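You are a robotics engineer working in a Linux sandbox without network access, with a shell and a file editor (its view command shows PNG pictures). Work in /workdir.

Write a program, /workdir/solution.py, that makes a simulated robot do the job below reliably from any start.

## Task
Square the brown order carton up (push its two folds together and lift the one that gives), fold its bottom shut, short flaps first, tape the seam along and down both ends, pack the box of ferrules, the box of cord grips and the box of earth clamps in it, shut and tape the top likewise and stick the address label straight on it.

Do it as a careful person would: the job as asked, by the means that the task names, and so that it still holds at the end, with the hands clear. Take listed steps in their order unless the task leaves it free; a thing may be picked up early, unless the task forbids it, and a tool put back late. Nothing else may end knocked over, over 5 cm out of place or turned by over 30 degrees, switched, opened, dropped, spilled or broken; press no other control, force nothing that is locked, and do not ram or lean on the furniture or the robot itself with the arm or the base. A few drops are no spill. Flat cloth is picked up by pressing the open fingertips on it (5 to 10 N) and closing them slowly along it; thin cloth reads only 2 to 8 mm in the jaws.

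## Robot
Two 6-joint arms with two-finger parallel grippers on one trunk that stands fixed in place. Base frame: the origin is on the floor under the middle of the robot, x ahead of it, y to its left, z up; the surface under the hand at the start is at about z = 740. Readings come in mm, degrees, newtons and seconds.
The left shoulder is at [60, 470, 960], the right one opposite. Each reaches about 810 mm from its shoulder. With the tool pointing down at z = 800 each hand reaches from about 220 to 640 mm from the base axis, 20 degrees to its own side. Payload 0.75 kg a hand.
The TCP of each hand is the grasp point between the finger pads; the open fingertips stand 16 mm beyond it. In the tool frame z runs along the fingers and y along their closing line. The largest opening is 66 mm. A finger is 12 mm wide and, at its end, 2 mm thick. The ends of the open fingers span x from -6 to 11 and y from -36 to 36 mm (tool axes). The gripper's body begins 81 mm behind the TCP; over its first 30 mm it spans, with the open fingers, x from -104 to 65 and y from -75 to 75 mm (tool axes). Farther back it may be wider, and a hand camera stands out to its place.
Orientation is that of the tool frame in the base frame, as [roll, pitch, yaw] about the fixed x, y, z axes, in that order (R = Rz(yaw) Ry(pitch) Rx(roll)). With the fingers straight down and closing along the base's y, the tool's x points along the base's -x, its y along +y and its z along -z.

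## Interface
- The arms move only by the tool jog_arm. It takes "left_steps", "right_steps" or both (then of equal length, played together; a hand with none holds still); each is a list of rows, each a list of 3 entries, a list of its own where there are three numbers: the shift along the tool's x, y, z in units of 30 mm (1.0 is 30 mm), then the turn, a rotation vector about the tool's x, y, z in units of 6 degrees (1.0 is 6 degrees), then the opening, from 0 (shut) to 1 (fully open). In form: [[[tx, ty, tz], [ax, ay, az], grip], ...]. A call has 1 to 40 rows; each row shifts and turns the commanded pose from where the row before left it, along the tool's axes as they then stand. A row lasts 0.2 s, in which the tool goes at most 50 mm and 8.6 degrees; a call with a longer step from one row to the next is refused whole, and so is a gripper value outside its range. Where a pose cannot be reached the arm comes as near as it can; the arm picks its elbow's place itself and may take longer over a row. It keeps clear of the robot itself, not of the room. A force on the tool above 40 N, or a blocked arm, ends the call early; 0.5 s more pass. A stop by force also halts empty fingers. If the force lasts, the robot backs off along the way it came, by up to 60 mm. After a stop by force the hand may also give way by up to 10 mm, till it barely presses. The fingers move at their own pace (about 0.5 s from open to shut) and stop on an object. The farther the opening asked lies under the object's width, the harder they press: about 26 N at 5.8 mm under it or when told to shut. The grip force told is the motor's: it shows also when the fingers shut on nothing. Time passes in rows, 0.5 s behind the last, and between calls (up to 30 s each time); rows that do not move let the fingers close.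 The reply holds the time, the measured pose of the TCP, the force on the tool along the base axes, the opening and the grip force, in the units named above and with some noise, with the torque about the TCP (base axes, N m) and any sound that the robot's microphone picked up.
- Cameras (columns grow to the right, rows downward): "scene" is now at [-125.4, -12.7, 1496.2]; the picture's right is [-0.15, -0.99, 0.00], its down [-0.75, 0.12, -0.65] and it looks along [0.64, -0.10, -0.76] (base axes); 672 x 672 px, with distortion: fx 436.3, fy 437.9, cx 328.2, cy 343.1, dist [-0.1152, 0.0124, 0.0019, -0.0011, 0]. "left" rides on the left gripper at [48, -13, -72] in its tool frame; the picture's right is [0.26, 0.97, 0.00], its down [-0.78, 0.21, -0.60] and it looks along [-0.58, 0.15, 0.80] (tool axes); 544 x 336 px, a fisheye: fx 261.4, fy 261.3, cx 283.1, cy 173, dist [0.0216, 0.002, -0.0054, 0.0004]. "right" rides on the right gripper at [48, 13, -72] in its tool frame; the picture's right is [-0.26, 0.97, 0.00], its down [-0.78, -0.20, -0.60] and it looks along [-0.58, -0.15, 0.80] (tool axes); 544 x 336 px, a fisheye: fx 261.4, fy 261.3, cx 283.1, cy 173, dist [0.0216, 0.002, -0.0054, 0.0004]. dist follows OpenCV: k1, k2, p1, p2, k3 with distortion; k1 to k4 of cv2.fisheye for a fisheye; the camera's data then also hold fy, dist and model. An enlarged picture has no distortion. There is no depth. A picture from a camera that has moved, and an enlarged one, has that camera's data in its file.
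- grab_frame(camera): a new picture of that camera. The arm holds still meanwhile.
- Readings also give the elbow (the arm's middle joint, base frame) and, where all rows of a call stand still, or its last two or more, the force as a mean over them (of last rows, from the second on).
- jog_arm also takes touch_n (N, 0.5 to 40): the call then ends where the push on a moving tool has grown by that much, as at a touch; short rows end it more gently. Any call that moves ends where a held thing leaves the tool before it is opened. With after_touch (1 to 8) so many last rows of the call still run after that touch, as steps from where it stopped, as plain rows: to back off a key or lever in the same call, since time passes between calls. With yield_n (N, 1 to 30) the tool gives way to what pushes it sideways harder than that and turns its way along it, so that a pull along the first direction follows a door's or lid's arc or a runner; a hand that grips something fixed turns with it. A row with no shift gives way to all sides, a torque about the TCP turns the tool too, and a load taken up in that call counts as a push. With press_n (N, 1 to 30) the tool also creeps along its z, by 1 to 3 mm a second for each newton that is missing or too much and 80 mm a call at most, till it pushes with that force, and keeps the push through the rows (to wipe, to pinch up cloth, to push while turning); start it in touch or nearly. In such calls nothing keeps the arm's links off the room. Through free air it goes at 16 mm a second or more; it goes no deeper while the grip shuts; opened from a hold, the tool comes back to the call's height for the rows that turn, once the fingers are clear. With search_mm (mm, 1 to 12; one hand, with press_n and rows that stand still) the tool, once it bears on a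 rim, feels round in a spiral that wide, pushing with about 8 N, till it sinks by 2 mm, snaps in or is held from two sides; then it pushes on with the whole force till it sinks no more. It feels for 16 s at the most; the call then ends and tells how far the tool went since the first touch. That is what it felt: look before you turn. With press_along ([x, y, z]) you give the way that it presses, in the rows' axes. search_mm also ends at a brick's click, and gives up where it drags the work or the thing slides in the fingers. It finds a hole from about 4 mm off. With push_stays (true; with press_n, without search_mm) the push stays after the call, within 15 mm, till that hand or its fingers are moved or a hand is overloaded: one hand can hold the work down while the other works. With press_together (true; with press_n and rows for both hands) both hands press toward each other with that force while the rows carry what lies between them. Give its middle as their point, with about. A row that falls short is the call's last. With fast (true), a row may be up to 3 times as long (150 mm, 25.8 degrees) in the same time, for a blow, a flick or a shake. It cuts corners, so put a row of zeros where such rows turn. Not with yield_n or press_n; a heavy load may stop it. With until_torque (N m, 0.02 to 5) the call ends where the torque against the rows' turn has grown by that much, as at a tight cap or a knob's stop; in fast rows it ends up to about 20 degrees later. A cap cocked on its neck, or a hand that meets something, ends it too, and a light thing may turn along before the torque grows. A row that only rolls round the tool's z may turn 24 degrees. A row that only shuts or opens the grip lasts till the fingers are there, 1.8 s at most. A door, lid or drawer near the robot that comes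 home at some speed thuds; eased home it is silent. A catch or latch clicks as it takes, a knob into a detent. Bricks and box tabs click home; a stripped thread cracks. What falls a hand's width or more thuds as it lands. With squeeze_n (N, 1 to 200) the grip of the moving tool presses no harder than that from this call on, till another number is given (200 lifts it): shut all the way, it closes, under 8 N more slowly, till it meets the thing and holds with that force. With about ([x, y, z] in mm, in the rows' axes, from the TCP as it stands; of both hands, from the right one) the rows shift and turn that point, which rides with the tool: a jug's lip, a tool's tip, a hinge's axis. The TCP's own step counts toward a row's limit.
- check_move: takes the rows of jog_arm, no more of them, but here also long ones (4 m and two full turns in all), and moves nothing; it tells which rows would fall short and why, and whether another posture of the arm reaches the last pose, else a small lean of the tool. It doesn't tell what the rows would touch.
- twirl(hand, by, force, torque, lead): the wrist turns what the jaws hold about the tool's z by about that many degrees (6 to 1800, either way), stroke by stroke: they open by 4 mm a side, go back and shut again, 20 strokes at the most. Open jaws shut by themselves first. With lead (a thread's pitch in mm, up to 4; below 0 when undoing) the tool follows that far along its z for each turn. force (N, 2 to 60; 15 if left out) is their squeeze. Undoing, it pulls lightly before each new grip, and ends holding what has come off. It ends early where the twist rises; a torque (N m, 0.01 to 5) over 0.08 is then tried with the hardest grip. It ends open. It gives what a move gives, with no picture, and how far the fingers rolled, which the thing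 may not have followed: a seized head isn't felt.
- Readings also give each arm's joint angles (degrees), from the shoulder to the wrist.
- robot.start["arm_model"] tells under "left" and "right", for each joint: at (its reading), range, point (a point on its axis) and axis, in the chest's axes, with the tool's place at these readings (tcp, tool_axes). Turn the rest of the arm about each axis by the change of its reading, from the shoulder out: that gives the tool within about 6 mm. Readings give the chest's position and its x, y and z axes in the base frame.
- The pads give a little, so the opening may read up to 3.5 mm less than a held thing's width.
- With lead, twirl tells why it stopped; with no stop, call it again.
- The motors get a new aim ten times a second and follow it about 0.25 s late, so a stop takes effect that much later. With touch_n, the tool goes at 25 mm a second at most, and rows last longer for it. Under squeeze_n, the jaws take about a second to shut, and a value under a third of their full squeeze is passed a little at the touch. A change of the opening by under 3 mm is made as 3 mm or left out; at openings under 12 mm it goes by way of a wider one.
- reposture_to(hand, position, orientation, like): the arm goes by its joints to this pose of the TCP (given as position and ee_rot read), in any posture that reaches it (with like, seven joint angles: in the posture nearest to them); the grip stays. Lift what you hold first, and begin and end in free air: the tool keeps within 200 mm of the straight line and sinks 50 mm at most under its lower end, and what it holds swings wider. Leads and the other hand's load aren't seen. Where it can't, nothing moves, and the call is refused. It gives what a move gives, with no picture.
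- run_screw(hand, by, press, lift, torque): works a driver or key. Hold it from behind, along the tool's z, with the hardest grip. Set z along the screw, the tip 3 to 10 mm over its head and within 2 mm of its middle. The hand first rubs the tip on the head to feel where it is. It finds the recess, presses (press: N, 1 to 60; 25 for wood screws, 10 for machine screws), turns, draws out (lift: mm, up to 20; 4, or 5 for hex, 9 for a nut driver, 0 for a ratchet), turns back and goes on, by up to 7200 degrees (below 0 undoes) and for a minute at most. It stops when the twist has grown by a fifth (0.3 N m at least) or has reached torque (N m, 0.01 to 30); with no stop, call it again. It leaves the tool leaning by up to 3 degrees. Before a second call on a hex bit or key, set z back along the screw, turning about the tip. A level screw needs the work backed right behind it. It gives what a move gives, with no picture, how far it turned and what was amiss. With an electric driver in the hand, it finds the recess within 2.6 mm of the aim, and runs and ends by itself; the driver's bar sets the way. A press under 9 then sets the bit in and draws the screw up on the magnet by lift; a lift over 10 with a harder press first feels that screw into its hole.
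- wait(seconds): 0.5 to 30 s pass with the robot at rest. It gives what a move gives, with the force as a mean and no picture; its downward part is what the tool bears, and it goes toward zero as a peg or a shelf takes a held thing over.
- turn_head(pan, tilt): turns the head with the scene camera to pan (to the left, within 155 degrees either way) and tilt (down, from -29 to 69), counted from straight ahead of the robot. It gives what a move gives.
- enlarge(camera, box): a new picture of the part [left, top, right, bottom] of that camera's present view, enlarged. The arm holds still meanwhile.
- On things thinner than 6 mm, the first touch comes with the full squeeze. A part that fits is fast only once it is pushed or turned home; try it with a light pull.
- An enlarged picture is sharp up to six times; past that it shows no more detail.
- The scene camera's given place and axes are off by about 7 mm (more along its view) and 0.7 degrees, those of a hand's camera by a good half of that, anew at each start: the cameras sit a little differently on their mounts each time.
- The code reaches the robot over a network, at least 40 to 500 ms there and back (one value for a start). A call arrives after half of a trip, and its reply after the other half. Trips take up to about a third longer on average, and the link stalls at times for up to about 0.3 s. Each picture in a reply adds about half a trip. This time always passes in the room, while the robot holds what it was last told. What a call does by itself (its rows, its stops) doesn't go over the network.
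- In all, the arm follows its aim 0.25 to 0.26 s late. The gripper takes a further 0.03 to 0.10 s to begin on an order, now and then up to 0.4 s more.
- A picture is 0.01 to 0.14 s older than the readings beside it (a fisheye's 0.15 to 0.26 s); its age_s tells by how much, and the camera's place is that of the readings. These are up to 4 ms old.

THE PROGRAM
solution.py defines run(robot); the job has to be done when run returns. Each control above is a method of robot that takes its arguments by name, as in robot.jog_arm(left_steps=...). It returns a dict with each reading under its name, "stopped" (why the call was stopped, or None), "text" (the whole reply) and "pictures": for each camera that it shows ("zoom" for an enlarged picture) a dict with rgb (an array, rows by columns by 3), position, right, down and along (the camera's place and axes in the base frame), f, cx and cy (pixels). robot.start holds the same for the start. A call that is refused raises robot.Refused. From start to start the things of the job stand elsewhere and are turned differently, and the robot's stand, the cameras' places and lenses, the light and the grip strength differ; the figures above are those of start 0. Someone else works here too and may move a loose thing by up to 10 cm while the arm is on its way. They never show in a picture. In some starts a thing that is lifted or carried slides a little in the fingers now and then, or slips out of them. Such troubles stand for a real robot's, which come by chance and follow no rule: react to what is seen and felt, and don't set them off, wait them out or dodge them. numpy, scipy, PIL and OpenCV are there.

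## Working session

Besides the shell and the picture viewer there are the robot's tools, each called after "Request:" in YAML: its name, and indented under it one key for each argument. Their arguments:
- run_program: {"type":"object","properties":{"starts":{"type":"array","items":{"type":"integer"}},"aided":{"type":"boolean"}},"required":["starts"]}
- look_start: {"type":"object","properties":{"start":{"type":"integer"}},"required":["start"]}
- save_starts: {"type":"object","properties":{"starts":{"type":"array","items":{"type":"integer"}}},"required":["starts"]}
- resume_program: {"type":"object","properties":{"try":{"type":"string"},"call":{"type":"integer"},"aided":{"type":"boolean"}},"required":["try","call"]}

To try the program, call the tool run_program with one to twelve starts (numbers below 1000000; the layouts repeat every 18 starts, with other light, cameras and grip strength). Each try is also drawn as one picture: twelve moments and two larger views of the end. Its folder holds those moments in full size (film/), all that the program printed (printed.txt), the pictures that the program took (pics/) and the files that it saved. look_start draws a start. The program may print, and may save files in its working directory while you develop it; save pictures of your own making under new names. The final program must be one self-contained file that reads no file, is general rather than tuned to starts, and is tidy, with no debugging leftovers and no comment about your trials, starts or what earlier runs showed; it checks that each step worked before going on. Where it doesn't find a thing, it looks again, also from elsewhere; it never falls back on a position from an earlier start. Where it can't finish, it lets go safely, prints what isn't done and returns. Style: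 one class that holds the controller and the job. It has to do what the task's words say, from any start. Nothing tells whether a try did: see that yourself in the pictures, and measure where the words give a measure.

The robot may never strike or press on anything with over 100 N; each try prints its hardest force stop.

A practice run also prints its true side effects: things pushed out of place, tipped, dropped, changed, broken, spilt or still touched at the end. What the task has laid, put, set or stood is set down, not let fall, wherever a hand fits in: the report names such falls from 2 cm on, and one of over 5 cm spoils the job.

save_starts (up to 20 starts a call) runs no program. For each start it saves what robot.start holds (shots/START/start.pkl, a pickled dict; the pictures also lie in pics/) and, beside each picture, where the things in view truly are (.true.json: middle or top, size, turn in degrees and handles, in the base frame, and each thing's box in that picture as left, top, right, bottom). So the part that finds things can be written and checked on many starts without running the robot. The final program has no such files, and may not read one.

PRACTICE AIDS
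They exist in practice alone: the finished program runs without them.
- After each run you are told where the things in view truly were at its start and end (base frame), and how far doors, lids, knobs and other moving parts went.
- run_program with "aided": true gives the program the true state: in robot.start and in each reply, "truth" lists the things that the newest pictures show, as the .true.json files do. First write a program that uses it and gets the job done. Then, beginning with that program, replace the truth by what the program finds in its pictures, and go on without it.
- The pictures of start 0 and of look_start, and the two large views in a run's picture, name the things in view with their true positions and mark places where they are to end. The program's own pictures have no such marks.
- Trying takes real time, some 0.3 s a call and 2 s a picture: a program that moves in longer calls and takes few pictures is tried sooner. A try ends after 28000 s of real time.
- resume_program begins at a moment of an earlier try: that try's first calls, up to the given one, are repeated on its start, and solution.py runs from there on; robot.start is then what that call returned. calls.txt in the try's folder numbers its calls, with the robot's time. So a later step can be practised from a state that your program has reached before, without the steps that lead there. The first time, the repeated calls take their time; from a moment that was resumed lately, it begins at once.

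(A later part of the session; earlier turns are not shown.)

Request:
run_program:
  starts: [18,19,21,22,24,28,31,23,30,33,8,29]
  aided: true

```text
start 18: the program ran to its end; ended at 1509 s after 707 calls; force stops 0; side effects: none; picture: runs/097_start18/film.png
truly, at the start (base frame, mm): brown order carton middle [408.0, -176.0, 742.0], turned -93.0 degrees; box of ferrules middle [296.0, 17.0, 765.0], turned -86.0 degrees; brown order carton inside top [358.0, -173.0, 813.0], turned -93.0 degrees; box of cord grips middle [388.0, 19.0, 766.0], turned -93.0 degrees; box of earth clamps middle [480.0, 20.0, 764.0], turned -87.0 degrees; address label middle [476.0, 187.0, 815.0], turned -93.0 degrees; order tray middle [388.0, 19.0, 745.0], turned -89.0 degrees; brown order carton left bottom flap middle [322.0, -141.0, 748.0], turned to 0.0 degrees (shut 90.0, open 0.0); brown order carton front bottom flap middle [317.0, -171.0, 742.0], turned to 0.0 degrees (shut 90.0, open 0.0); brown order carton left wall middle [409.0, -146.0, 748.0], turned to 2.0 degrees (shut 90.0, open 0.0); label feeder middle [509.0, 185.0, 777.0], turned -93.0 degrees; brown order carton back bottom flap middle [309.0, -311.0, 751.0], turned to 0.0 degrees (shut 90.0, open 0.0); brown order carton back wall middle [401.0, -315.0, 751.0], turned to 178.0 degrees (shut 90.0, open 0.0); brown order carton left top flap middle [497.0, -150.0, 748.0], turned to 0.0 degrees (shut 90.0, open 0.0); brown order carton front top flap middle [499.0, -180.0, 742.0], turned to 0.0 degrees (shut 90.0, open 0.0); brown order carton back top flap middle [492.0, -320.0, 751.0], turned to 0.0 degrees (shut 90.0, open 0.0)
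truly, at the end (base frame, mm): brown order carton middle [374.0, -88.0, 797.0], turned -10.0 degrees; box of ferrules middle [435.0, -187.0, 768.0], turned 82.0 degrees; brown order carton inside top [362.0, -159.0, 748.0], turned -10.0 degrees; box of cord grips middle [378.0, -180.0, 768.0], turned 83.0 degrees; box of earth clamps middle [316.0, -161.0, 767.0], turned 81.0 degrees; address label middle [370.0, -126.0, 855.0], turned -104.0 degrees; brown order carton back top flap middle [360.0, -195.0, 853.0], turned to 89.4 degrees (shut 90.0, open 0.0); brown order carton back wall middle [354.0, -231.0, 797.0], turned to 92.2 degrees (shut 90.0, open 0.0); green tape gun middle [484.0, -536.0, 769.0], turned 2.0 degrees; brown order carton right top flap middle [429.0, -172.0, 849.0], turned to 90.0 degrees (shut 90.0, open 0.0); brown order carton left top flap middle [299.0, -146.0, 849.0], turned to 90.0 degrees (shut 90.0, open 0.0); orange work t-shirt middle [573.0, 419.0, 780.0], its own corners (two of the hem, then the upper outer ends) [[451.0, 422.0, 742.0], [582.0, 431.0, 742.0], [475.0, 306.0, 749.0], [487.0, 483.0, 741.0]], the middle of its top edge [688.0, 393.0, 745.0], 14% lying open; brown order carton front top flap middle [368.0, -123.0, 853.0], turned to 90.3 degrees (shut 90.0, open 0.0); brown order carton left wall middle [264.0, -141.0, 797.0], turned to 87.8 degrees (shut 90.0, open 0.0); brown order carton right wall middle [464.0, -178.0, 797.0], turned to 87.8 degrees (shut 90.0, open 0.0); brown order carton back bottom flap middle [360.0, -195.0, 742.0], turned to 90.0 degrees (shut 90.0, open 0.0)
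truly, parts that move: brown order carton left bottom flap turns from 90 (shut) to 0 (open) degrees: 0 at the start, 0 to 160 on the way, 89.7 at the end; brown order carton front bottom flap turns from 90 (shut) to 0 (open) degrees: 0 at the start, 0 to 90.5 on the way, 90 at the end; brown order carton left wall turns from 90 (shut) to 0 (open) degrees: 2 at the start, 2 to 135.1 on the way, 87.8 at the end; brown order carton back bottom flap turns from 90 (shut) to 0 (open) degrees: 0 at the start, -10.4 to 90.8 on the way, 90 at the end; brown order carton back wall turns from 90 (shut) to 0 (open) degrees: 178 at the start, 45 to 178 on the way, 92.2 at the end; brown order carton left top flap turns from 90 (shut) to 0 (open) degrees: 0 at the start, 0 to 150.3 on the way, 90 at the end; brown order carton front top flap turns from 90 (shut) to 0 (open) degrees: 0 at the start, -8.5 to 90.6 on the way, 90.3 at the end; brown order carton back top flap turns from 90 (shut) to 0 (open) degrees: 0 at the start, 0 to 90.4 on the way, 89.4 at the end
stage 16 real 2298

start 19: the program ran to its end; ended at 1499 s after 669 calls; force stops 0; side effects: none; picture: runs/097_start19/film.png
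truly, at the start (base frame, mm): brown order carton middle [436.0, -50.0, 742.0], turned -93.0 degrees; box of ferrules middle [349.0, 165.0, 765.0], turned -87.0 degrees; brown order carton inside top [386.0, -48.0, 813.0], turned -93.0 degrees; box of cord grips middle [441.0, 165.0, 766.0], turned -94.0 degrees; box of earth clamps middle [533.0, 165.0, 764.0], turned -88.0 degrees; address label middle [519.0, 340.0, 815.0], turned -106.0 degrees; order tray middle [441.0, 165.0, 745.0], turned -90.0 degrees; label feeder middle [551.0, 331.0, 777.0], turned -106.0 degrees; brown order carton left bottom flap middle [350.0, -16.0, 748.0], turned to 0.0 degrees (shut 90.0, open 0.0); brown order carton front bottom flap middle [345.0, -46.0, 742.0], turned to 0.0 degrees (shut 90.0, open 0.0); brown order carton back bottom flap middle [338.0, -186.0, 751.0], turned to 0.0 degrees (shut 90.0, open 0.0); brown order carton left wall middle [437.0, -20.0, 748.0], turned to 2.0 degrees (shut 90.0, open 0.0); brown order carton back wall middle [429.0, -190.0, 751.0], turned to 178.0 degrees (shut 90.0, open 0.0); brown order carton left top flap middle [525.0, -24.0, 748.0], turned to 0.0 degrees (shut 90.0, open 0.0); brown order carton front top flap middle [527.0, -55.0, 742.0], turned to 0.0 degrees (shut 90.0, open 0.0); brown order carton back top flap middle [520.0, -194.0, 751.0], turned to 0.0 degrees (shut 90.0, open 0.0)
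truly, at the end (base frame, mm): brown order carton middle [364.0, -77.0, 797.0], turned -10.0 degrees; box of ferrules middle [425.0, -154.0, 768.0], turned 80.0 degrees; brown order carton inside top [352.0, -148.0, 748.0], turned -10.0 degrees; box of cord grips middle [369.0, -134.0, 768.0], turned 80.0 degrees; box of earth clamps middle [306.0, -135.0, 767.0], turned 80.0 degrees; address label middle [360.0, -116.0, 855.0], turned -102.0 degrees; brown order carton back top flap middle [348.0, -184.0, 853.0], turned to 89.7 degrees (shut 90.0, open 0.0); green tape gun middle [456.0, -391.0, 769.0], turned 16.0 degrees; brown order carton back wall middle [342.0, -219.0, 797.0], turned to 91.4 degrees (shut 90.0, open 0.0); brown order carton right top flap middle [418.0, -161.0, 849.0], turned to 91.0 degrees (shut 90.0, open 0.0); brown order carton left top flap middle [288.0, -135.0, 848.0], turned to 92.0 degrees (shut 90.0, open 0.0); label feeder middle [551.0, 331.0, 777.0], turned -106.0 degrees; brown order carton front top flap middle [358.0, -112.0, 853.0], turned to 90.4 degrees (shut 90.0, open 0.0); brown order carton right wall middle [453.0, -166.0, 797.0], turned to 88.6 degrees (shut 90.0, open 0.0); brown order carton back bottom flap middle [348.0, -184.0, 742.0], turned to 90.0 degrees (shut 90.0, open 0.0); brown order carton left wall middle [253.0, -130.0, 797.0], turned to 88.6 degrees (shut 90.0, open 0.0)
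truly, parts that move: brown order carton left bottom flap turns from 90 (shut) to 0 (open) degrees: 0 at the start, 0 to 161.7 on the way, 89.7 at the end; brown order carton front bottom flap turns from 90 (shut) to 0 (open) degrees: 0 at the start, 0 to 90.6 on the way, 90 at the end; brown order carton back bottom flap turns from 90 (shut) to 0 (open) degrees: 0 at the start, -11.1 to 91 on the way, 90 at the end; brown order carton left wall turns from 90 (shut) to 0 (open) degrees: 2 at the start, 2 to 135 on the way, 88.6 at the end; brown order carton back wall turns from 90 (shut) to 0 (open) degrees: 178 at the start, 45 to 178 on the way, 91.4 at the end; brown order carton left top flap turns from 90 (shut) to 0 (open) degrees: 0 at the start, -1.8 to 150.5 on the way, 92 at the end; brown order carton front top flap turns from 90 (shut) to 0 (open) degrees: 0 at the start, -0.3 to 90.8 on the way, 90.4 at the end; brown order carton back top flap turns from 90 (shut) to 0 (open) degrees: 0 at the start, -1 to 90.5 on the way, 89.7 at the end
stage 16 real 2189

start 21: the program ran to its end; ended at 1806 s after 762 calls; force stops 0; side effects: none; picture: runs/097_start21/film.png
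truly, at the start (base frame, mm): brown order carton middle [385.0, -100.0, 742.0], turned -75.0 degrees; box of ferrules middle [299.0, 115.0, 765.0], turned -87.0 degrees; brown order carton inside top [337.0, -113.0, 813.0], turned -75.0 degrees; box of cord grips middle [391.0, 115.0, 766.0], turned -94.0 degrees; box of earth clamps middle [483.0, 115.0, 764.0], turned -88.0 degrees; address label middle [470.0, 266.0, 815.0], turned -87.0 degrees; label feeder middle [503.0, 268.0, 777.0], turned -87.0 degrees; order tray middle [391.0, 115.0, 745.0], turned -90.0 degrees; brown order carton left bottom flap middle [293.0, -93.0, 748.0], turned to 0.0 degrees (shut 90.0, open 0.0); brown order carton front bottom flap middle [297.0, -124.0, 742.0], turned to 0.0 degrees (shut 90.0, open 0.0); brown order carton left wall middle [377.0, -71.0, 748.0], turned to 2.0 degrees (shut 90.0, open 0.0); brown order carton back bottom flap middle [333.0, -259.0, 751.0], turned to 0.0 degrees (shut 90.0, open 0.0); brown order carton back wall middle [421.0, -235.0, 751.0], turned to 178.0 degrees (shut 90.0, open 0.0); brown order carton left top flap middle [462.0, -48.0, 748.0], turned to 0.0 degrees (shut 90.0, open 0.0); brown order carton front top flap middle [473.0, -76.0, 742.0], turned to 0.0 degrees (shut 90.0, open 0.0); brown order carton back top flap middle [510.0, -211.0, 751.0], turned to 0.0 degrees (shut 90.0, open 0.0)
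truly, at the end (base frame, mm): brown order carton middle [371.0, -74.0, 797.0], turned -8.0 degrees; box of ferrules middle [437.0, -146.0, 768.0], turned 83.0 degrees; brown order carton inside top [361.0, -144.0, 748.0], turned -8.0 degrees; box of cord grips middle [379.0, -134.0, 768.0], turned 85.0 degrees; box of earth clamps middle [316.0, -135.0, 767.0], turned 85.0 degrees; address label middle [367.0, -113.0, 855.0], turned -100.0 degrees; brown order carton back top flap middle [362.0, -181.0, 853.0], turned to 89.4 degrees (shut 90.0, open 0.0); green tape gun middle [500.0, -463.0, 769.0], turned 2.0 degrees; brown order carton back wall middle [356.0, -216.0, 797.0], turned to 92.7 degrees (shut 90.0, open 0.0); brown order carton left top flap middle [298.0, -134.0, 849.0], turned to 90.1 degrees (shut 90.0, open 0.0); brown order carton right top flap middle [429.0, -156.0, 849.0], turned to 90.0 degrees (shut 90.0, open 0.0); orange work t-shirt middle [573.0, 519.0, 780.0], its own corners (two of the hem, then the upper outer ends) [[451.0, 522.0, 742.0], [582.0, 531.0, 742.0], [475.0, 406.0, 749.0], [488.0, 583.0, 741.0]], the middle of its top edge [688.0, 493.0, 745.0], 14% lying open; label feeder middle [503.0, 268.0, 777.0], turned -87.0 degrees; brown order carton front top flap middle [366.0, -109.0, 853.0], turned to 90.3 degrees (shut 90.0, open 0.0); brown order carton left wall middle [263.0, -130.0, 797.0], turned to 87.3 degrees (shut 90.0, open 0.0); brown order carton back bottom flap middle [362.0, -181.0, 742.0], turned to 90.0 degrees (shut 90.0, open 0.0)
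truly, parts that move: brown order carton left bottom flap turns from 90 (shut) to 0 (open) degrees: 0 at the start, 0 to 163.2 on the way, 89.7 at the end; brown order carton front bottom flap turns from 90 (shut) to 0 (open) degrees: 0 at the start, 0 to 90.5 on the way, 90 at the end; brown order carton left wall turns from 90 (shut) to 0 (open) degrees: 2 at the start, 2 to 135 on the way, 87.3 at the end; brown order carton back bottom flap turns from 90 (shut) to 0 (open) degrees: 0 at the start, -10.9 to 91 on the way, 90 at the end; brown order carton back wall turns from 90 (shut) to 0 (open) degrees: 178 at the start, 45 to 178 on the way, 92.7 at the end; brown order carton left top flap turns from 90 (shut) to 0 (open) degrees: 0 at the start, -3 to 150.4 on the way, 90.1 at the end; brown order carton front top flap turns from 90 (shut) to 0 (open) degrees: 0 at the start, -1 to 90.5 on the way, 90.3 at the end; brown order carton back top flap turns from 90 (shut) to 0 (open) degrees: 0 at the start, -3.1 to 90.4 on the way, 89.4 at the end
stage 16 real 2428

start 22: the program ran to its end; ended at 367 s after 164 calls; force stops 0; side effects: none; picture: runs/097_start22/film.png
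truly, at the start (base frame, mm): box of ferrules middle [399.0, 15.0, 765.0], turned -87.0 degrees; brown order carton inside top [464.0, -185.0, 813.0], turned -88.0 degrees; box of cord grips middle [491.0, 15.0, 766.0], turned -94.0 degrees; box of earth clamps middle [583.0, 15.0, 764.0], turned -88.0 degrees; address label middle [609.0, 163.0, 815.0], turned -86.0 degrees; brown order carton left bottom flap middle [425.0, -156.0, 748.0], turned to 0.0 degrees (shut 90.0, open 0.0); brown order carton front bottom flap middle [422.0, -186.0, 742.0], turned to 0.0 degrees (shut 90.0, open 0.0); brown order carton back bottom flap middle [426.0, -326.0, 751.0], turned to 0.0 degrees (shut 90.0, open 0.0); brown order carton left wall middle [512.0, -153.0, 748.0], turned to 2.0 degrees (shut 90.0, open 0.0); brown order carton back wall middle [517.0, -323.0, 751.0], turned to 178.0 degrees (shut 90.0, open 0.0); order tray middle [491.0, 15.0, 745.0], turned -90.0 degrees; brown order carton left top flap middle [600.0, -151.0, 748.0], turned to 0.0 degrees (shut 90.0, open 0.0); brown order carton front top flap middle [604.0, -181.0, 742.0], turned to 0.0 degrees (shut 90.0, open 0.0); brown order carton back top flap middle [608.0, -321.0, 751.0], turned to 0.0 degrees (shut 90.0, open 0.0); label feeder middle [642.0, 166.0, 777.0], turned -86.0 degrees
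truly, at the end (base frame, mm): brown order carton middle [405.0, -193.0, 742.0], turned -91.0 degrees; box of ferrules middle [399.0, 21.0, 765.0], turned -89.0 degrees; brown order carton inside top [355.0, -192.0, 814.0], turned -91.0 degrees; box of cord grips middle [491.0, 15.0, 766.0], turned -94.0 degrees; box of earth clamps middle [583.0, 15.0, 764.0], turned -88.0 degrees; address label middle [609.0, 163.0, 815.0], turned -86.0 degrees; brown order carton back bottom flap middle [311.0, -331.0, 750.0], turned to 0.5 degrees (shut 90.0, open 0.0); brown order carton back wall middle [402.0, -333.0, 751.0], turned to 178.0 degrees (shut 90.0, open 0.0); brown order carton back top flap middle [493.0, -335.0, 750.0], turned to 0.5 degrees (shut 90.0, open 0.0); brown order carton front bottom flap middle [314.0, -191.0, 742.0], turned to 0.0 degrees (shut 90.0, open 0.0); green tape gun middle [590.0, -551.0, 769.0], turned 3.0 degrees; brown order carton left bottom flap middle [318.0, -161.0, 748.0], turned to 0.3 degrees (shut 90.0, open 0.0)
truly, parts that move: brown order carton left bottom flap turns from 90 (shut) to 0 (open) degrees: 0 at the start, 0 to 0.3 on the way, 0.3 at the end; brown order carton front bottom flap turns from 90 (shut) to 0 (open) degrees: 0 at the start, 0 to 0.1 on the way, 0 at the end; brown order carton back bottom flap turns from 90 (shut) to 0 (open) degrees: 0 at the start, 0 to 0.5 on the way, 0.5 at the end; brown order carton left wall turns from 90 (shut) to 0 (open) degrees: 2 at the start, 2 to 2 on the way, 2 at the end; brown order carton back wall turns from 90 (shut) to 0 (open) degrees: 178 at the start, 178 to 178 on the way, 178 at the end; brown order carton left top flap turns from 90 (shut) to 0 (open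) degrees: 0 at the start, 0 to 0.2 on the way, 0.2 at the end; brown order carton front top flap turns from 90 (shut) to 0 (open) degrees: 0 at the start, 0 to 0.1 on the way, 0 at the end; brown order carton back top flap turns from 90 (shut) to 0 (open) degrees: 0 at the start, 0 to 0.5 on the way, 0.5 at the end
stage 1 real 569
FAILED #95 a hand was stopped [('square', 1050), ('push_folds', 1033), ('move', 406)]
FAILED #130 the carton is not square [('square', 1053)]
FAILED #158 a hand was stopped [('square', 1050), ('push_folds', 1033), ('move', 406)]

start 24: the program ran to its end; ended at 908 s after 410 calls; force stops 0; side effects: none; picture: runs/097_start24/film.png
truly, at the start (base frame, mm): brown order carton middle [427.0, -99.0, 742.0], turned -91.0 degrees; box of ferrules middle [524.0, 105.0, 765.0], turned 97.0 degrees; brown order carton inside top [377.0, -98.0, 813.0], turned -91.0 degrees; box of cord grips middle [432.0, 98.0, 766.0], turned 90.0 degrees; box of earth clamps middle [340.0, 91.0, 764.0], turned 96.0 degrees; address label middle [454.0, 275.0, 815.0], turned -91.0 degrees; label feeder middle [487.0, 274.0, 777.0], turned -91.0 degrees; order tray middle [432.0, 98.0, 745.0], turned 94.0 degrees; brown order carton front bottom flap middle [336.0, -97.0, 742.0], turned to 0.0 degrees (shut 90.0, open 0.0); brown order carton left bottom flap middle [340.0, -67.0, 748.0], turned to 0.0 degrees (shut 90.0, open 0.0); brown order carton back bottom flap middle [332.0, -237.0, 751.0], turned to 0.0 degrees (shut 90.0, open 0.0); brown order carton left wall middle [428.0, -69.0, 748.0], turned to 2.0 degrees (shut 90.0, open 0.0); brown order carton back wall middle [424.0, -239.0, 751.0], turned to 178.0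 degrees (shut 90.0, open 0.0); brown order carton left top flap middle [515.0, -71.0, 748.0], turned to 0.0 degrees (shut 90.0, open 0.0); brown order carton front top flap middle [518.0, -101.0, 742.0], turned to 0.0 degrees (shut 90.0, open 0.0); brown order carton back top flap middle [515.0, -241.0, 751.0], turned to 0.0 degrees (shut 90.0, open 0.0)
truly, at the end (base frame, mm): brown order carton middle [257.0, -238.0, 797.0], turned 144.0 degrees; box of ferrules middle [255.0, -137.0, 768.0], turned -104.0 degrees; brown order carton inside top [300.0, -180.0, 748.0], turned 144.0 degrees; box of cord grips middle [312.0, -172.0, 768.0], turned 61.0 degrees; box of earth clamps middle [340.0, 91.0, 764.0], turned 96.0 degrees; address label middle [454.0, 275.0, 815.0], turned -91.0 degrees; brown order carton front top flap middle [257.0, -238.0, 889.0], turned to 0.1 degrees (shut 90.0, open 0.0); brown order carton left top flap middle [380.0, -239.0, 885.0], turned to 0.0 degrees (shut 90.0, open 0.0); green tape gun middle [405.0, -470.0, 769.0], turned 9.0 degrees; brown order carton left wall middle [380.0, -239.0, 797.0], turned to 87.8 degrees (shut 90.0, open 0.0); brown order carton back top flap middle [339.0, -119.0, 889.0], turned to -0.7 degrees (shut 90.0, open 0.0); brown order carton right top flap middle [216.0, -118.0, 885.0], turned to 0.0 degrees (shut 90.0, open 0.0); label feeder middle [487.0, 274.0, 777.0], turned -91.0 degrees; orange work t-shirt middle [573.0, 519.0, 780.0], its own corners (two of the hem, then the upper outer ends) [[451.0, 522.0, 742.0], [582.0, 531.0, 742.0], [475.0, 406.0, 749.0], [488.0, 583.0, 741.0]], the middle of its top edge [688.0, 493.0, 745.0], 14% lying open; brown order carton left bottom flap middle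 [350.0, -219.0, 746.0], turned to 89.9 degrees (shut 90.0, open 0.0); brown order carton front bottom flap middle [278.0, -209.0, 742.0], turned to 90.0 degrees (shut 90.0, open 0.0)
truly, parts that move: brown order carton front bottom flap turns from 90 (shut) to 0 (open) degrees: 0 at the start, 0 to 90.5 on the way, 90 at the end; brown order carton left bottom flap turns from 90 (shut) to 0 (open) degrees: 0 at the start, 0 to 161.8 on the way, 89.9 at the end; brown order carton back bottom flap turns from 90 (shut) to 0 (open) degrees: 0 at the start, -10.9 to 90.9 on the way, 90.2 at the end; brown order carton left wall turns from 90 (shut) to 0 (open) degrees: 2 at the start, 2 to 135.1 on the way, 87.8 at the end; brown order carton back wall turns from 90 (shut) to 0 (open) degrees: 178 at the start, 45 to 178 on the way, 92.2 at the end; brown order carton left top flap turns from 90 (shut) to 0 (open) degrees: 0 at the start, 0 to 0 on the way, 0 at the end; brown order carton front top flap turns from 90 (shut) to 0 (open) degrees: 0 at the start, -0.8 to 6.1 on the way, 0.1 at the end; brown order carton back top flap turns from 90 (shut) to 0 (open) degrees: 0 at the start, -0.7 to 2.7 on the way, -0.7 at the end
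stage 10 real 1484
FAILED #406 the left hand cannot reach [365. -98. 855.] [('shift', 1425), ('carry', 1407), ('approach', 517),
FAILED #408 the left hand cannot reach [365. -98. 855.] [('shift', 1425), ('carry', 1407), ('approach', 517),
FAILED #410 the left hand cannot reach [365. -98. 855.] [('shift', 1425), ('carry', 1407), ('approach', 517),

start 28: the program ran to its end; ended at 1015 s after 435 calls; force stops 0; side effects: none; picture: runs/097_start28/film.png
truly, at the start (base frame, mm): brown order carton middle [381.0, -152.0, 742.0], turned -91.0 degrees; box of ferrules middle [359.0, 42.0, 765.0], turned -88.0 degrees; brown order carton inside top [332.0, -151.0, 813.0], turned -91.0 degrees; box of cord grips middle [451.0, 41.0, 766.0], turned -95.0 degrees; box of earth clamps middle [543.0, 41.0, 764.0], turned -89.0 degrees; address label middle [509.0, 208.0, 815.0], turned -97.0 degrees; order tray middle [451.0, 41.0, 745.0], turned -91.0 degrees; brown order carton back wall middle [378.0, -292.0, 751.0], turned to 178.0 degrees (shut 90.0, open 0.0); brown order carton left wall middle [382.0, -122.0, 748.0], turned to 2.0 degrees (shut 90.0, open 0.0); brown order carton back bottom flap middle [286.0, -289.0, 751.0], turned to 0.0 degrees (shut 90.0, open 0.0); brown order carton left bottom flap middle [294.0, -120.0, 748.0], turned to 0.0 degrees (shut 90.0, open 0.0); brown order carton front bottom flap middle [290.0, -150.0, 742.0], turned to 0.0 degrees (shut 90.0, open 0.0); brown order carton back top flap middle [469.0, -294.0, 751.0], turned to 0.0 degrees (shut 90.0, open 0.0); brown order carton left top flap middle [469.0, -124.0, 748.0], turned to 0.0 degrees (shut 90.0, open 0.0); brown order carton front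 top flap middle [472.0, -154.0, 742.0], turned to 0.0 degrees (shut 90.0, open 0.0); label feeder middle [542.0, 204.0, 777.0], turned -97.0 degrees
truly, at the end (base frame, mm): brown order carton middle [335.0, -286.0, 866.0], turned 3.0 degrees; box of ferrules middle [350.0, 52.0, 765.0], turned -87.0 degrees; brown order carton inside top [331.0, -215.0, 916.0], turned 3.0 degrees; box of cord grips middle [451.0, 41.0, 766.0], turned -95.0 degrees; box of earth clamps middle [543.0, 41.0, 764.0], turned -89.0 degrees; address label middle [509.0, 208.0, 815.0], turned -97.0 degrees; brown order carton front bottom flap middle [333.0, -251.0, 922.0], turned to 89.9 degrees (shut 90.0, open 0.0); brown order carton left bottom flap middle [267.0, -219.0, 917.0], turned to 91.3 degrees (shut 90.0, open 0.0); brown order carton back bottom flap middle [334.0, -178.0, 922.0], turned to 90.2 degrees (shut 90.0, open 0.0); brown order carton left wall middle [232.0, -220.0, 866.0], turned to 88.0 degrees (shut 90.0, open 0.0); brown order carton front top flap middle [335.0, -287.0, 775.0], turned to -0.9 degrees (shut 90.0, open 0.0); green tape gun middle [482.0, -535.0, 769.0], turned -2.0 degrees; brown order carton back wall middle [332.0, -143.0, 866.0], turned to 92.0 degrees (shut 90.0, open 0.0); brown order carton left top flap middle [232.0, -220.0, 779.0], turned to 1.3 degrees (shut 90.0, open 0.0); orange work t-shirt middle [573.0, 469.0, 780.0], its own corners (two of the hem, then the upper outer ends) [[451.0, 472.0, 742.0], [582.0, 481.0, 742.0], [475.0, 356.0, 749.0], [487.0, 533.0, 741.0]], the middle of its top edge [688.0, 443.0, 745.0], 14% lying open; brown order carton back top flap middle [332.0, -147.0, 775.0], turned to 6.3 degrees (shut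 90.0, open 0.0)
truly, parts that move: brown order carton back wall turns from 90 (shut) to 0 (open) degrees: 178 at the start, 45 to 178 on the way, 92 at the end; brown order carton left wall turns from 90 (shut) to 0 (open) degrees: 2 at the start, 2 to 135.1 on the way, 88 at the end; brown order carton back bottom flap turns from 90 (shut) to 0 (open) degrees: 0 at the start, -11.4 to 90.9 on the way, 90.2 at the end; brown order carton left bottom flap turns from 90 (shut) to 0 (open) degrees: 0 at the start, 0 to 162.5 on the way, 91.3 at the end; brown order carton front bottom flap turns from 90 (shut) to 0 (open) degrees: 0 at the start, 0 to 90.5 on the way, 89.9 at the end; brown order carton back top flap turns from 90 (shut) to 0 (open) degrees: 0 at the start, -0.2 to 19.2 on the way, 6.3 at the end; brown order carton left top flap turns from 90 (shut) to 0 (open) degrees: 0 at the start, -0.2 to 1.8 on the way, 1.3 at the end; brown order carton front top flap turns from 90 (shut) to 0 (open) degrees: 0 at the start, -7.9 to 4.4 on the way, -0.9 at the end
stage 8 real 1737
FAILED #388 the box of ferrules does not go in [('pack', 1616), ('put_in', 1598)]
FAILED #409 the box of ferrules does not go in [('pack', 1616), ('put_in', 1598)]
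FAILED #429 the box of ferrules does not go in [('pack', 1616), ('put_in', 1598)]

start 31: the program ran to its end; ended at 509 s after 234 calls; force stops 0; side effects: none; picture: runs/097_start31/film.png
truly, at the start (base frame, mm): box of ferrules middle [285.0, -22.0, 765.0], turned -88.0 degrees; brown order carton inside top [345.0, -223.0, 813.0], turned -111.0 degrees; box of cord grips middle [377.0, -23.0, 766.0], turned -95.0 degrees; box of earth clamps middle [469.0, -24.0, 764.0], turned -89.0 degrees; address label middle [437.0, 147.0, 815.0], turned -96.0 degrees; brown order carton back top flap middle [425.0, -405.0, 751.0], turned to 0.0 degrees (shut 90.0, open 0.0); brown order carton back wall middle [340.0, -372.0, 751.0], turned to 178.0 degrees (shut 90.0, open 0.0); brown order carton front top flap middle [476.0, -275.0, 742.0], turned to 0.0 degrees (shut 90.0, open 0.0); brown order carton back bottom flap middle [255.0, -338.0, 751.0], turned to 0.0 degrees (shut 90.0, open 0.0); green tape gun middle [345.0, -597.0, 769.0], turned 10.0 degrees; brown order carton left top flap middle [483.0, -245.0, 748.0], turned to 0.0 degrees (shut 90.0, open 0.0); brown order carton left wall middle [402.0, -213.0, 748.0], turned to 2.0 degrees (shut 90.0, open 0.0); order tray middle [377.0, -23.0, 745.0], turned -91.0 degrees; brown order carton front bottom flap middle [306.0, -208.0, 742.0], turned to 0.0 degrees (shut 90.0, open 0.0); brown order carton left bottom flap middle [321.0, -181.0, 748.0], turned to 0.0 degrees (shut 90.0, open 0.0); carton leaflet middle [705.0, -337.0, 873.0], turned -81.0 degrees
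truly, at the end (base frame, mm): brown order carton middle [385.0, -147.0, 866.0], turned 168.0 degrees; box of ferrules middle [285.0, -22.0, 765.0], turned -88.0 degrees; brown order carton inside top [370.0, -217.0, 916.0], turned 168.0 degrees; box of cord grips middle [377.0, -23.0, 766.0], turned -95.0 degrees; box of earth clamps middle [469.0, -24.0, 764.0], turned -89.0 degrees; address label middle [437.0, 147.0, 815.0], turned -96.0 degrees; brown order carton back bottom flap middle [354.0, -259.0, 945.0], turned to 50.7 degrees (shut 90.0, open 0.0); brown order carton back wall middle [348.0, -286.0, 866.0], turned to 92.8 degrees (shut 90.0, open 0.0); brown order carton right bottom flap middle [301.0, -204.0, 916.0], turned to 93.3 degrees (shut 90.0, open 0.0); brown order carton left bottom flap middle [432.0, -229.0, 916.0], turned to 93.3 degrees (shut 90.0, open 0.0); brown order carton front bottom flap middle [379.0, -174.0, 944.0], turned to 51.2 degrees (shut 90.0, open 0.0); green tape gun middle [344.0, -595.0, 769.0], turned 11.0 degrees; brown order carton right wall middle [267.0, -195.0, 866.0], turned to 87.2 degrees (shut 90.0, open 0.0); brown order carton left wall middle [466.0, -238.0, 866.0], turned to 87.2 degrees (shut 90.0, open 0.0); brown order carton back top flap middle [348.0, -285.0, 775.0], turned to 0.7 degrees (shut 90.0, open 0.0); orange work t-shirt middle [523.0, 369.0, 780.0], its own corners (two of the hem, then the upper outer ends) [[401.0, 372.0, 742.0], [532.0, 381.0, 742.0], [425.0, 256.0, 749.0], [438.0, 433.0, 741.0]], the middle of its top edge [638.0, 343.0, 745.0], 14% lying open
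truly, parts that move: brown order carton back top flap turns from 90 (shut) to 0 (open) degrees: 0 at the start, -0.1 to 2.1 on the way, 0.7 at the end; brown order carton back wall turns from 90 (shut) to 0 (open) degrees: 178 at the start, 45 to 178 on the way, 92.8 at the end; brown order carton front top flap turns from 90 (shut) to 0 (open) degrees: 0 at the start, 0 to 3.2 on the way, 0.9 at the end; brown order carton back bottom flap turns from 90 (shut) to 0 (open) degrees: 0 at the start, -9.7 to 90.4 on the way, 50.7 at the end; brown order carton left top flap turns from 90 (shut) to 0 (open) degrees: 0 at the start, 0 to 0 on the way, 0 at the end; brown order carton left wall turns from 90 (shut) to 0 (open) degrees: 2 at the start, 2 to 135.1 on the way, 87.2 at the end; brown order carton front bottom flap turns from 90 (shut) to 0 (open) degrees: 0 at the start, -0.6 to 90.4 on the way, 51.2 at the end; brown order carton left bottom flap turns from 90 (shut) to 0 (open) degrees: 0 at the start, 0 to 159.7 on the way, 93.3 at the end
stage 4 real 910
FAILED #188 the left hand cannot reach [ 398. -256.  996.] [('tape', 1374), ('hold_flaps', 1206), ('travel', 4
FAILED #209 the left hand cannot reach [ 399. -256.  996.] [('tape', 1374), ('hold_flaps', 1206), ('travel', 4
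FAILED #228 the left hand cannot reach [ 398. -256.  996.] [('tape', 1374), ('hold_flaps', 1206), ('travel', 4

start 23: the program ran to its end; ended at 1573 s after 700 calls; force stops 0; side effects: none; picture: runs/097_start23/film.png
truly, at the start (base frame, mm): brown order carton middle [473.0, -53.0, 742.0], turned -110.0 degrees; box of ferrules middle [562.0, 168.0, 765.0], turned 92.0 degrees; brown order carton inside top [427.0, -36.0, 813.0], turned -110.0 degrees; box of cord grips middle [470.0, 170.0, 766.0], turned 85.0 degrees; box of earth clamps middle [378.0, 173.0, 764.0], turned 91.0 degrees; address label middle [459.0, 330.0, 815.0], turned -90.0 degrees; label feeder middle [492.0, 330.0, 777.0], turned -90.0 degrees; order tray middle [470.0, 170.0, 745.0], turned 89.0 degrees; brown order carton back bottom flap middle [340.0, -154.0, 751.0], turned to 0.0 degrees (shut 90.0, open 0.0); brown order carton front bottom flap middle [387.0, -22.0, 742.0], turned to 0.0 degrees (shut 90.0, open 0.0); brown order carton left bottom flap middle [401.0, 5.0, 748.0], turned to 0.0 degrees (shut 90.0, open 0.0); brown order carton back wall middle [426.0, -185.0, 751.0], turned to 178.0 degrees (shut 90.0, open 0.0); brown order carton left wall middle [483.0, -24.0, 748.0], turned to 2.0 degrees (shut 90.0, open 0.0); brown order carton back top flap middle [513.0, -215.0, 751.0], turned to 0.0 degrees (shut 90.0, open 0.0); brown order carton left top flap middle [566.0, -54.0, 748.0], turned to 0.0 degrees (shut 90.0, open 0.0); brown order carton front top flap middle [559.0, -83.0, 742.0], turned to 0.0 degrees (shut 90.0, open 0.0)
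truly, at the end (base frame, mm): brown order carton middle [354.0, -82.0, 797.0], turned -7.0 degrees; box of ferrules middle [419.0, -155.0, 768.0], turned -98.0 degrees; brown order carton inside top [345.0, -153.0, 748.0], turned -7.0 degrees; box of cord grips middle [364.0, -142.0, 768.0], turned -97.0 degrees; box of earth clamps middle [299.0, -142.0, 767.0], turned -96.0 degrees; address label middle [353.0, -116.0, 855.0], turned -98.0 degrees; green tape gun middle [449.0, -431.0, 769.0], turned 3.0 degrees; brown order carton back top flap middle [344.0, -190.0, 853.0], turned to 89.6 degrees (shut 90.0, open 0.0); brown order carton back wall middle [340.0, -225.0, 797.0], turned to 91.6 degrees (shut 90.0, open 0.0); label feeder middle [492.0, 330.0, 777.0], turned -90.0 degrees; brown order carton left top flap middle [281.0, -144.0, 848.0], turned to 91.0 degrees (shut 90.0, open 0.0); brown order carton right top flap middle [412.0, -163.0, 849.0], turned to 90.5 degrees (shut 90.0, open 0.0); orange work t-shirt middle [573.0, 569.0, 780.0], its own corners (two of the hem, then the upper outer ends) [[451.0, 572.0, 742.0], [582.0, 581.0, 742.0], [475.0, 456.0, 749.0], [488.0, 633.0, 741.0]], the middle of its top edge [688.0, 543.0, 745.0], 14% lying open; brown order carton front top flap middle [349.0, -117.0, 853.0], turned to 90.4 degrees (shut 90.0, open 0.0); brown order carton left wall middle [246.0, -141.0, 797.0], turned to 88.4 degrees (shut 90.0, open 0.0); brown order carton back bottom flap middle [344.0, -190.0, 742.0], turned to 90.0 degrees (shut 90.0, open 0.0)
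truly, parts that move: brown order carton back bottom flap turns from 90 (shut) to 0 (open) degrees: 0 at the start, -9.5 to 91.1 on the way, 90 at the end; brown order carton front bottom flap turns from 90 (shut) to 0 (open) degrees: 0 at the start, 0 to 90.7 on the way, 90 at the end; brown order carton left bottom flap turns from 90 (shut) to 0 (open) degrees: 0 at the start, 0 to 163 on the way, 89.7 at the end; brown order carton back wall turns from 90 (shut) to 0 (open) degrees: 178 at the start, 45 to 178 on the way, 91.6 at the end; brown order carton left wall turns from 90 (shut) to 0 (open) degrees: 2 at the start, 2 to 135 on the way, 88.4 at the end; brown order carton back top flap turns from 90 (shut) to 0 (open) degrees: 0 at the start, -1.7 to 90.5 on the way, 89.6 at the end; brown order carton left top flap turns from 90 (shut) to 0 (open) degrees: 0 at the start, -4.4 to 150.1 on the way, 91 at the end; brown order carton front top flap turns from 90 (shut) to 0 (open) degrees: 0 at the start, -0.1 to 90.8 on the way, 90.4 at the end
stage 16 real 2388

start 30: the program ran to its end; ended at 1749 s after 747 calls; force stops 0; side effects: none; picture: runs/097_start30/film.png
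truly, at the start (base frame, mm): brown order carton middle [454.0, -141.0, 742.0], turned -79.0 degrees; box of ferrules middle [346.0, 65.0, 765.0], turned -87.0 degrees; brown order carton inside top [405.0, -150.0, 813.0], turned -79.0 degrees; box of cord grips middle [438.0, 64.0, 766.0], turned -94.0 degrees; box of earth clamps middle [530.0, 64.0, 764.0], turned -88.0 degrees; address label middle [511.0, 224.0, 815.0], turned -59.0 degrees; order tray middle [438.0, 64.0, 745.0], turned -90.0 degrees; brown order carton back bottom flap middle [390.0, -295.0, 751.0], turned to 0.0 degrees (shut 90.0, open 0.0); label feeder middle [540.0, 242.0, 777.0], turned -59.0 degrees; brown order carton front bottom flap middle [364.0, -157.0, 742.0], turned to 0.0 degrees (shut 90.0, open 0.0); brown order carton left bottom flap middle [363.0, -127.0, 748.0], turned to 0.0 degrees (shut 90.0, open 0.0); brown order carton back wall middle [480.0, -278.0, 751.0], turned to 178.0 degrees (shut 90.0, open 0.0); brown order carton left wall middle [449.0, -111.0, 748.0], turned to 2.0 degrees (shut 90.0, open 0.0); brown order carton back top flap middle [569.0, -261.0, 751.0], turned to 0.0 degrees (shut 90.0, open 0.0); brown order carton left top flap middle [534.0, -95.0, 748.0], turned to 0.0 degrees (shut 90.0, open 0.0); brown order carton front top flap middle [544.0, -124.0, 742.0], turned to 0.0 degrees (shut 90.0, open 0.0)
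truly, at the end (base frame, mm): brown order carton middle [363.0, -89.0, 797.0], turned -5.0 degrees; box of ferrules middle [433.0, -182.0, 768.0], turned 88.0 degrees; brown order carton inside top [357.0, -161.0, 748.0], turned -5.0 degrees; box of cord grips middle [376.0, -185.0, 768.0], turned 88.0 degrees; box of earth clamps middle [312.0, -169.0, 767.0], turned -91.0 degrees; address label middle [366.0, -121.0, 855.0], turned -95.0 degrees; brown order carton back top flap middle [360.0, -197.0, 854.0], turned to 89.0 degrees (shut 90.0, open 0.0); brown order carton back wall middle [357.0, -233.0, 797.0], turned to 92.7 degrees (shut 90.0, open 0.0); brown order carton left top flap middle [294.0, -154.0, 849.0], turned to 90.0 degrees (shut 90.0, open 0.0); brown order carton right top flap middle [426.0, -168.0, 849.0], turned to 90.0 degrees (shut 90.0, open 0.0); brown order carton front top flap middle [360.0, -125.0, 853.0], turned to 90.3 degrees (shut 90.0, open 0.0); brown order carton left wall middle [258.0, -153.0, 797.0], turned to 87.3 degrees (shut 90.0, open 0.0); green tape gun middle [576.0, -451.0, 769.0], turned 9.0 degrees; brown order carton back bottom flap middle [360.0, -197.0, 742.0], turned to 90.0 degrees (shut 90.0, open 0.0); brown order carton right wall middle [462.0, -169.0, 797.0], turned to 87.3 degrees (shut 90.0, open 0.0); orange work t-shirt middle [623.0, 469.0, 780.0], its own corners (two of the hem, then the upper outer ends) [[501.0, 472.0, 742.0], [632.0, 481.0, 742.0], [525.0, 356.0, 749.0], [537.0, 534.0, 741.0]], the middle of its top edge [738.0, 443.0, 745.0], 14% lying open
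truly, parts that move: brown order carton back bottom flap turns from 90 (shut) to 0 (open) degrees: 0 at the start, -10.9 to 90.9 on the way, 90 at the end; brown order carton front bottom flap turns from 90 (shut) to 0 (open) degrees: 0 at the start, 0 to 90.5 on the way, 90 at the end; brown order carton left bottom flap turns from 90 (shut) to 0 (open) degrees: 0 at the start, 0 to 162.7 on the way, 89.7 at the end; brown order carton back wall turns from 90 (shut) to 0 (open) degrees: 178 at the start, 45 to 178 on the way, 92.7 at the end; brown order carton left wall turns from 90 (shut) to 0 (open) degrees: 2 at the start, 2 to 135 on the way, 87.3 at the end; brown order carton back top flap turns from 90 (shut) to 0 (open) degrees: 0 at the start, -0.3 to 90.4 on the way, 89 at the end; brown order carton left top flap turns from 90 (shut) to 0 (open) degrees: 0 at the start, -2.8 to 150.5 on the way, 90 at the end; brown order carton front top flap turns from 90 (shut) to 0 (open) degrees: 0 at the start, -8.3 to 90.4 on the way, 90.3 at the end
stage 16 real 2430
FAILED #448 the carton is not to be seen as expected [('close_top', 1771), ('shift', 1421), ('locate', 913)]

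start 33: the program ran to its end; ended at 967 s after 398 calls; force stops 0; side effects: box of cord grips was let fall 4 cm into its place; picture: runs/097_start33/film.png
truly, at the start (base frame, mm): box of ferrules middle [364.0, 34.0, 765.0], turned 1.0 degrees; brown order carton inside top [473.0, -144.0, 813.0], turned -102.0 degrees; box of cord grips middle [367.0, 126.0, 766.0], turned -6.0 degrees; box of earth clamps middle [371.0, 218.0, 764.0], turned 0.0 degrees; address label middle [555.0, 249.0, 815.0], turned -101.0 degrees; brown order carton back bottom flap middle [403.0, -272.0, 751.0], turned to 0.0 degrees (shut 90.0, open 0.0); brown order carton front bottom flap middle [433.0, -135.0, 742.0], turned to 0.0 degrees (shut 90.0, open 0.0); brown order carton left bottom flap middle [443.0, -106.0, 748.0], turned to 0.0 degrees (shut 90.0, open 0.0); order tray middle [367.0, 126.0, 745.0], turned -2.0 degrees; brown order carton back wall middle [492.0, -291.0, 751.0], turned to 178.0 degrees (shut 90.0, open 0.0); brown order carton left wall middle [528.0, -125.0, 748.0], turned to 2.0 degrees (shut 90.0, open 0.0); brown order carton back top flap middle [582.0, -311.0, 751.0], turned to 0.0 degrees (shut 90.0, open 0.0); brown order carton front top flap middle [611.0, -174.0, 742.0], turned to 0.0 degrees (shut 90.0, open 0.0); brown order carton left top flap middle [614.0, -144.0, 748.0], turned to 0.0 degrees (shut 90.0, open 0.0); label feeder middle [587.0, 243.0, 777.0], turned -101.0 degrees; green tape gun middle [446.0, -512.0, 769.0], turned 7.0 degrees
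truly, at the end (base frame, mm): brown order carton middle [338.0, -292.0, 798.0], turned 178.0 degrees; box of ferrules middle [293.0, -207.0, 768.0], turned 91.0 degrees; brown order carton inside top [340.0, -220.0, 748.0], turned 178.0 degrees; box of cord grips middle [450.0, -23.0, 762.0], turned 86.0 degrees; box of earth clamps middle [369.0, 219.0, 764.0], turned -2.0 degrees; address label middle [555.0, 249.0, 815.0], turned -101.0 degrees; brown order carton front top flap middle [338.0, -293.0, 889.0], turned to -1.5 degrees (shut 90.0, open 0.0); brown order carton right top flap middle [235.0, -217.0, 885.0], turned to 0.0 degrees (shut 90.0, open 0.0); brown order carton left top flap middle [439.0, -223.0, 885.0], turned to 0.0 degrees (shut 90.0, open 0.0); green tape gun middle [443.0, -511.0, 769.0], turned 6.0 degrees; brown order carton back top flap middle [336.0, -149.0, 889.0], turned to 1.4 degrees (shut 90.0, open 0.0); brown order carton right wall middle [235.0, -217.0, 797.0], turned to 87.2 degrees (shut 90.0, open 0.0); brown order carton left wall middle [439.0, -223.0, 797.0], turned to 87.2 degrees (shut 90.0, open 0.0); brown order carton front bottom flap middle [339.0, -256.0, 742.0], turned to 89.9 degrees (shut 90.0, open 0.0); brown order carton right bottom flap middle [271.0, -217.0, 746.0], turned to 89.9 degrees (shut 90.0, open 0.0); brown order carton left bottom flap middle [403.0, -224.0, 748.0], turned to 93.8 degrees (shut 90.0, open 0.0)
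truly, parts that move: brown order carton back bottom flap turns from 90 (shut) to 0 (open) degrees: 0 at the start, -9.2 to 90.9 on the way, 90.3 at the end; brown order carton front bottom flap turns from 90 (shut) to 0 (open) degrees: 0 at the start, 0 to 90.5 on the way, 89.9 at the end; brown order carton left bottom flap turns from 90 (shut) to 0 (open) degrees: 0 at the start, 0 to 162.6 on the way, 93.8 at the end; brown order carton back wall turns from 90 (shut) to 0 (open) degrees: 178 at the start, 45 to 178 on the way, 92.8 at the end; brown order carton left wall turns from 90 (shut) to 0 (open) degrees: 2 at the start, 2 to 135.1 on the way, 87.2 at the end; brown order carton back top flap turns from 90 (shut) to 0 (open) degrees: 0 at the start, 0 to 2.9 on the way, 1.4 at the end; brown order carton front top flap turns from 90 (shut) to 0 (open) degrees: 0 at the start, -2 to 4.9 on the way, -1.5 at the end; brown order carton left top flap turns from 90 (shut) to 0 (open) degrees: 0 at the start, 0 to 0 on the way, 0 at the end
stage 9 real 1709
FAILED #392 the box of cord grips is out of reach [('pack', 1615), ('take_box', 1563), ('approach', 516), ('pl
FAILED #395 the box of cord grips is out of reach [('pack', 1615), ('take_box', 1563), ('approach', 516), ('pl
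FAILED #398 the box of cord grips is out of reach [('pack', 1615), ('take_box', 1563), ('approach', 516), ('pl

start 8: the program ran to its end; ended at 1506 s after 690 calls; force stops 0; side effects: none; picture: runs/097_start8/film.png
truly, at the start (base frame, mm): brown order carton middle [483.0, -46.0, 742.0], turned -95.0 degrees; box of ferrules middle [349.0, 167.0, 765.0], turned -83.0 degrees; brown order carton inside top [433.0, -42.0, 813.0], turned -95.0 degrees; box of cord grips middle [441.0, 173.0, 766.0], turned -90.0 degrees; box of earth clamps middle [533.0, 178.0, 764.0], turned -84.0 degrees; address label middle [542.0, 338.0, 815.0], turned -90.0 degrees; label feeder middle [575.0, 338.0, 777.0], turned -90.0 degrees; order tray middle [441.0, 173.0, 745.0], turned -86.0 degrees; brown order carton left bottom flap middle [398.0, -8.0, 748.0], turned to 0.0 degrees (shut 90.0, open 0.0); brown order carton front bottom flap middle [392.0, -38.0, 742.0], turned to 0.0 degrees (shut 90.0, open 0.0); brown order carton back bottom flap middle [379.0, -177.0, 751.0], turned to 0.0 degrees (shut 90.0, open 0.0); brown order carton left wall middle [485.0, -16.0, 748.0], turned to 2.0 degrees (shut 90.0, open 0.0); brown order carton back wall middle [470.0, -186.0, 751.0], turned to 178.0 degrees (shut 90.0, open 0.0); orange work t-shirt middle [623.0, 569.0, 780.0], its own corners (two of the hem, then the upper outer ends) [[501.0, 572.0, 742.0], [632.0, 581.0, 742.0], [525.0, 456.0, 749.0], [538.0, 633.0, 741.0]], the middle of its top edge [738.0, 543.0, 745.0], 14% lying open; brown order carton left top flap middle [573.0, -25.0, 748.0], turned to 0.0 degrees (shut 90.0, open 0.0); brown order carton front top flap middle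 [574.0, -55.0, 742.0], turned to 0.0 degrees (shut 90.0, open 0.0)
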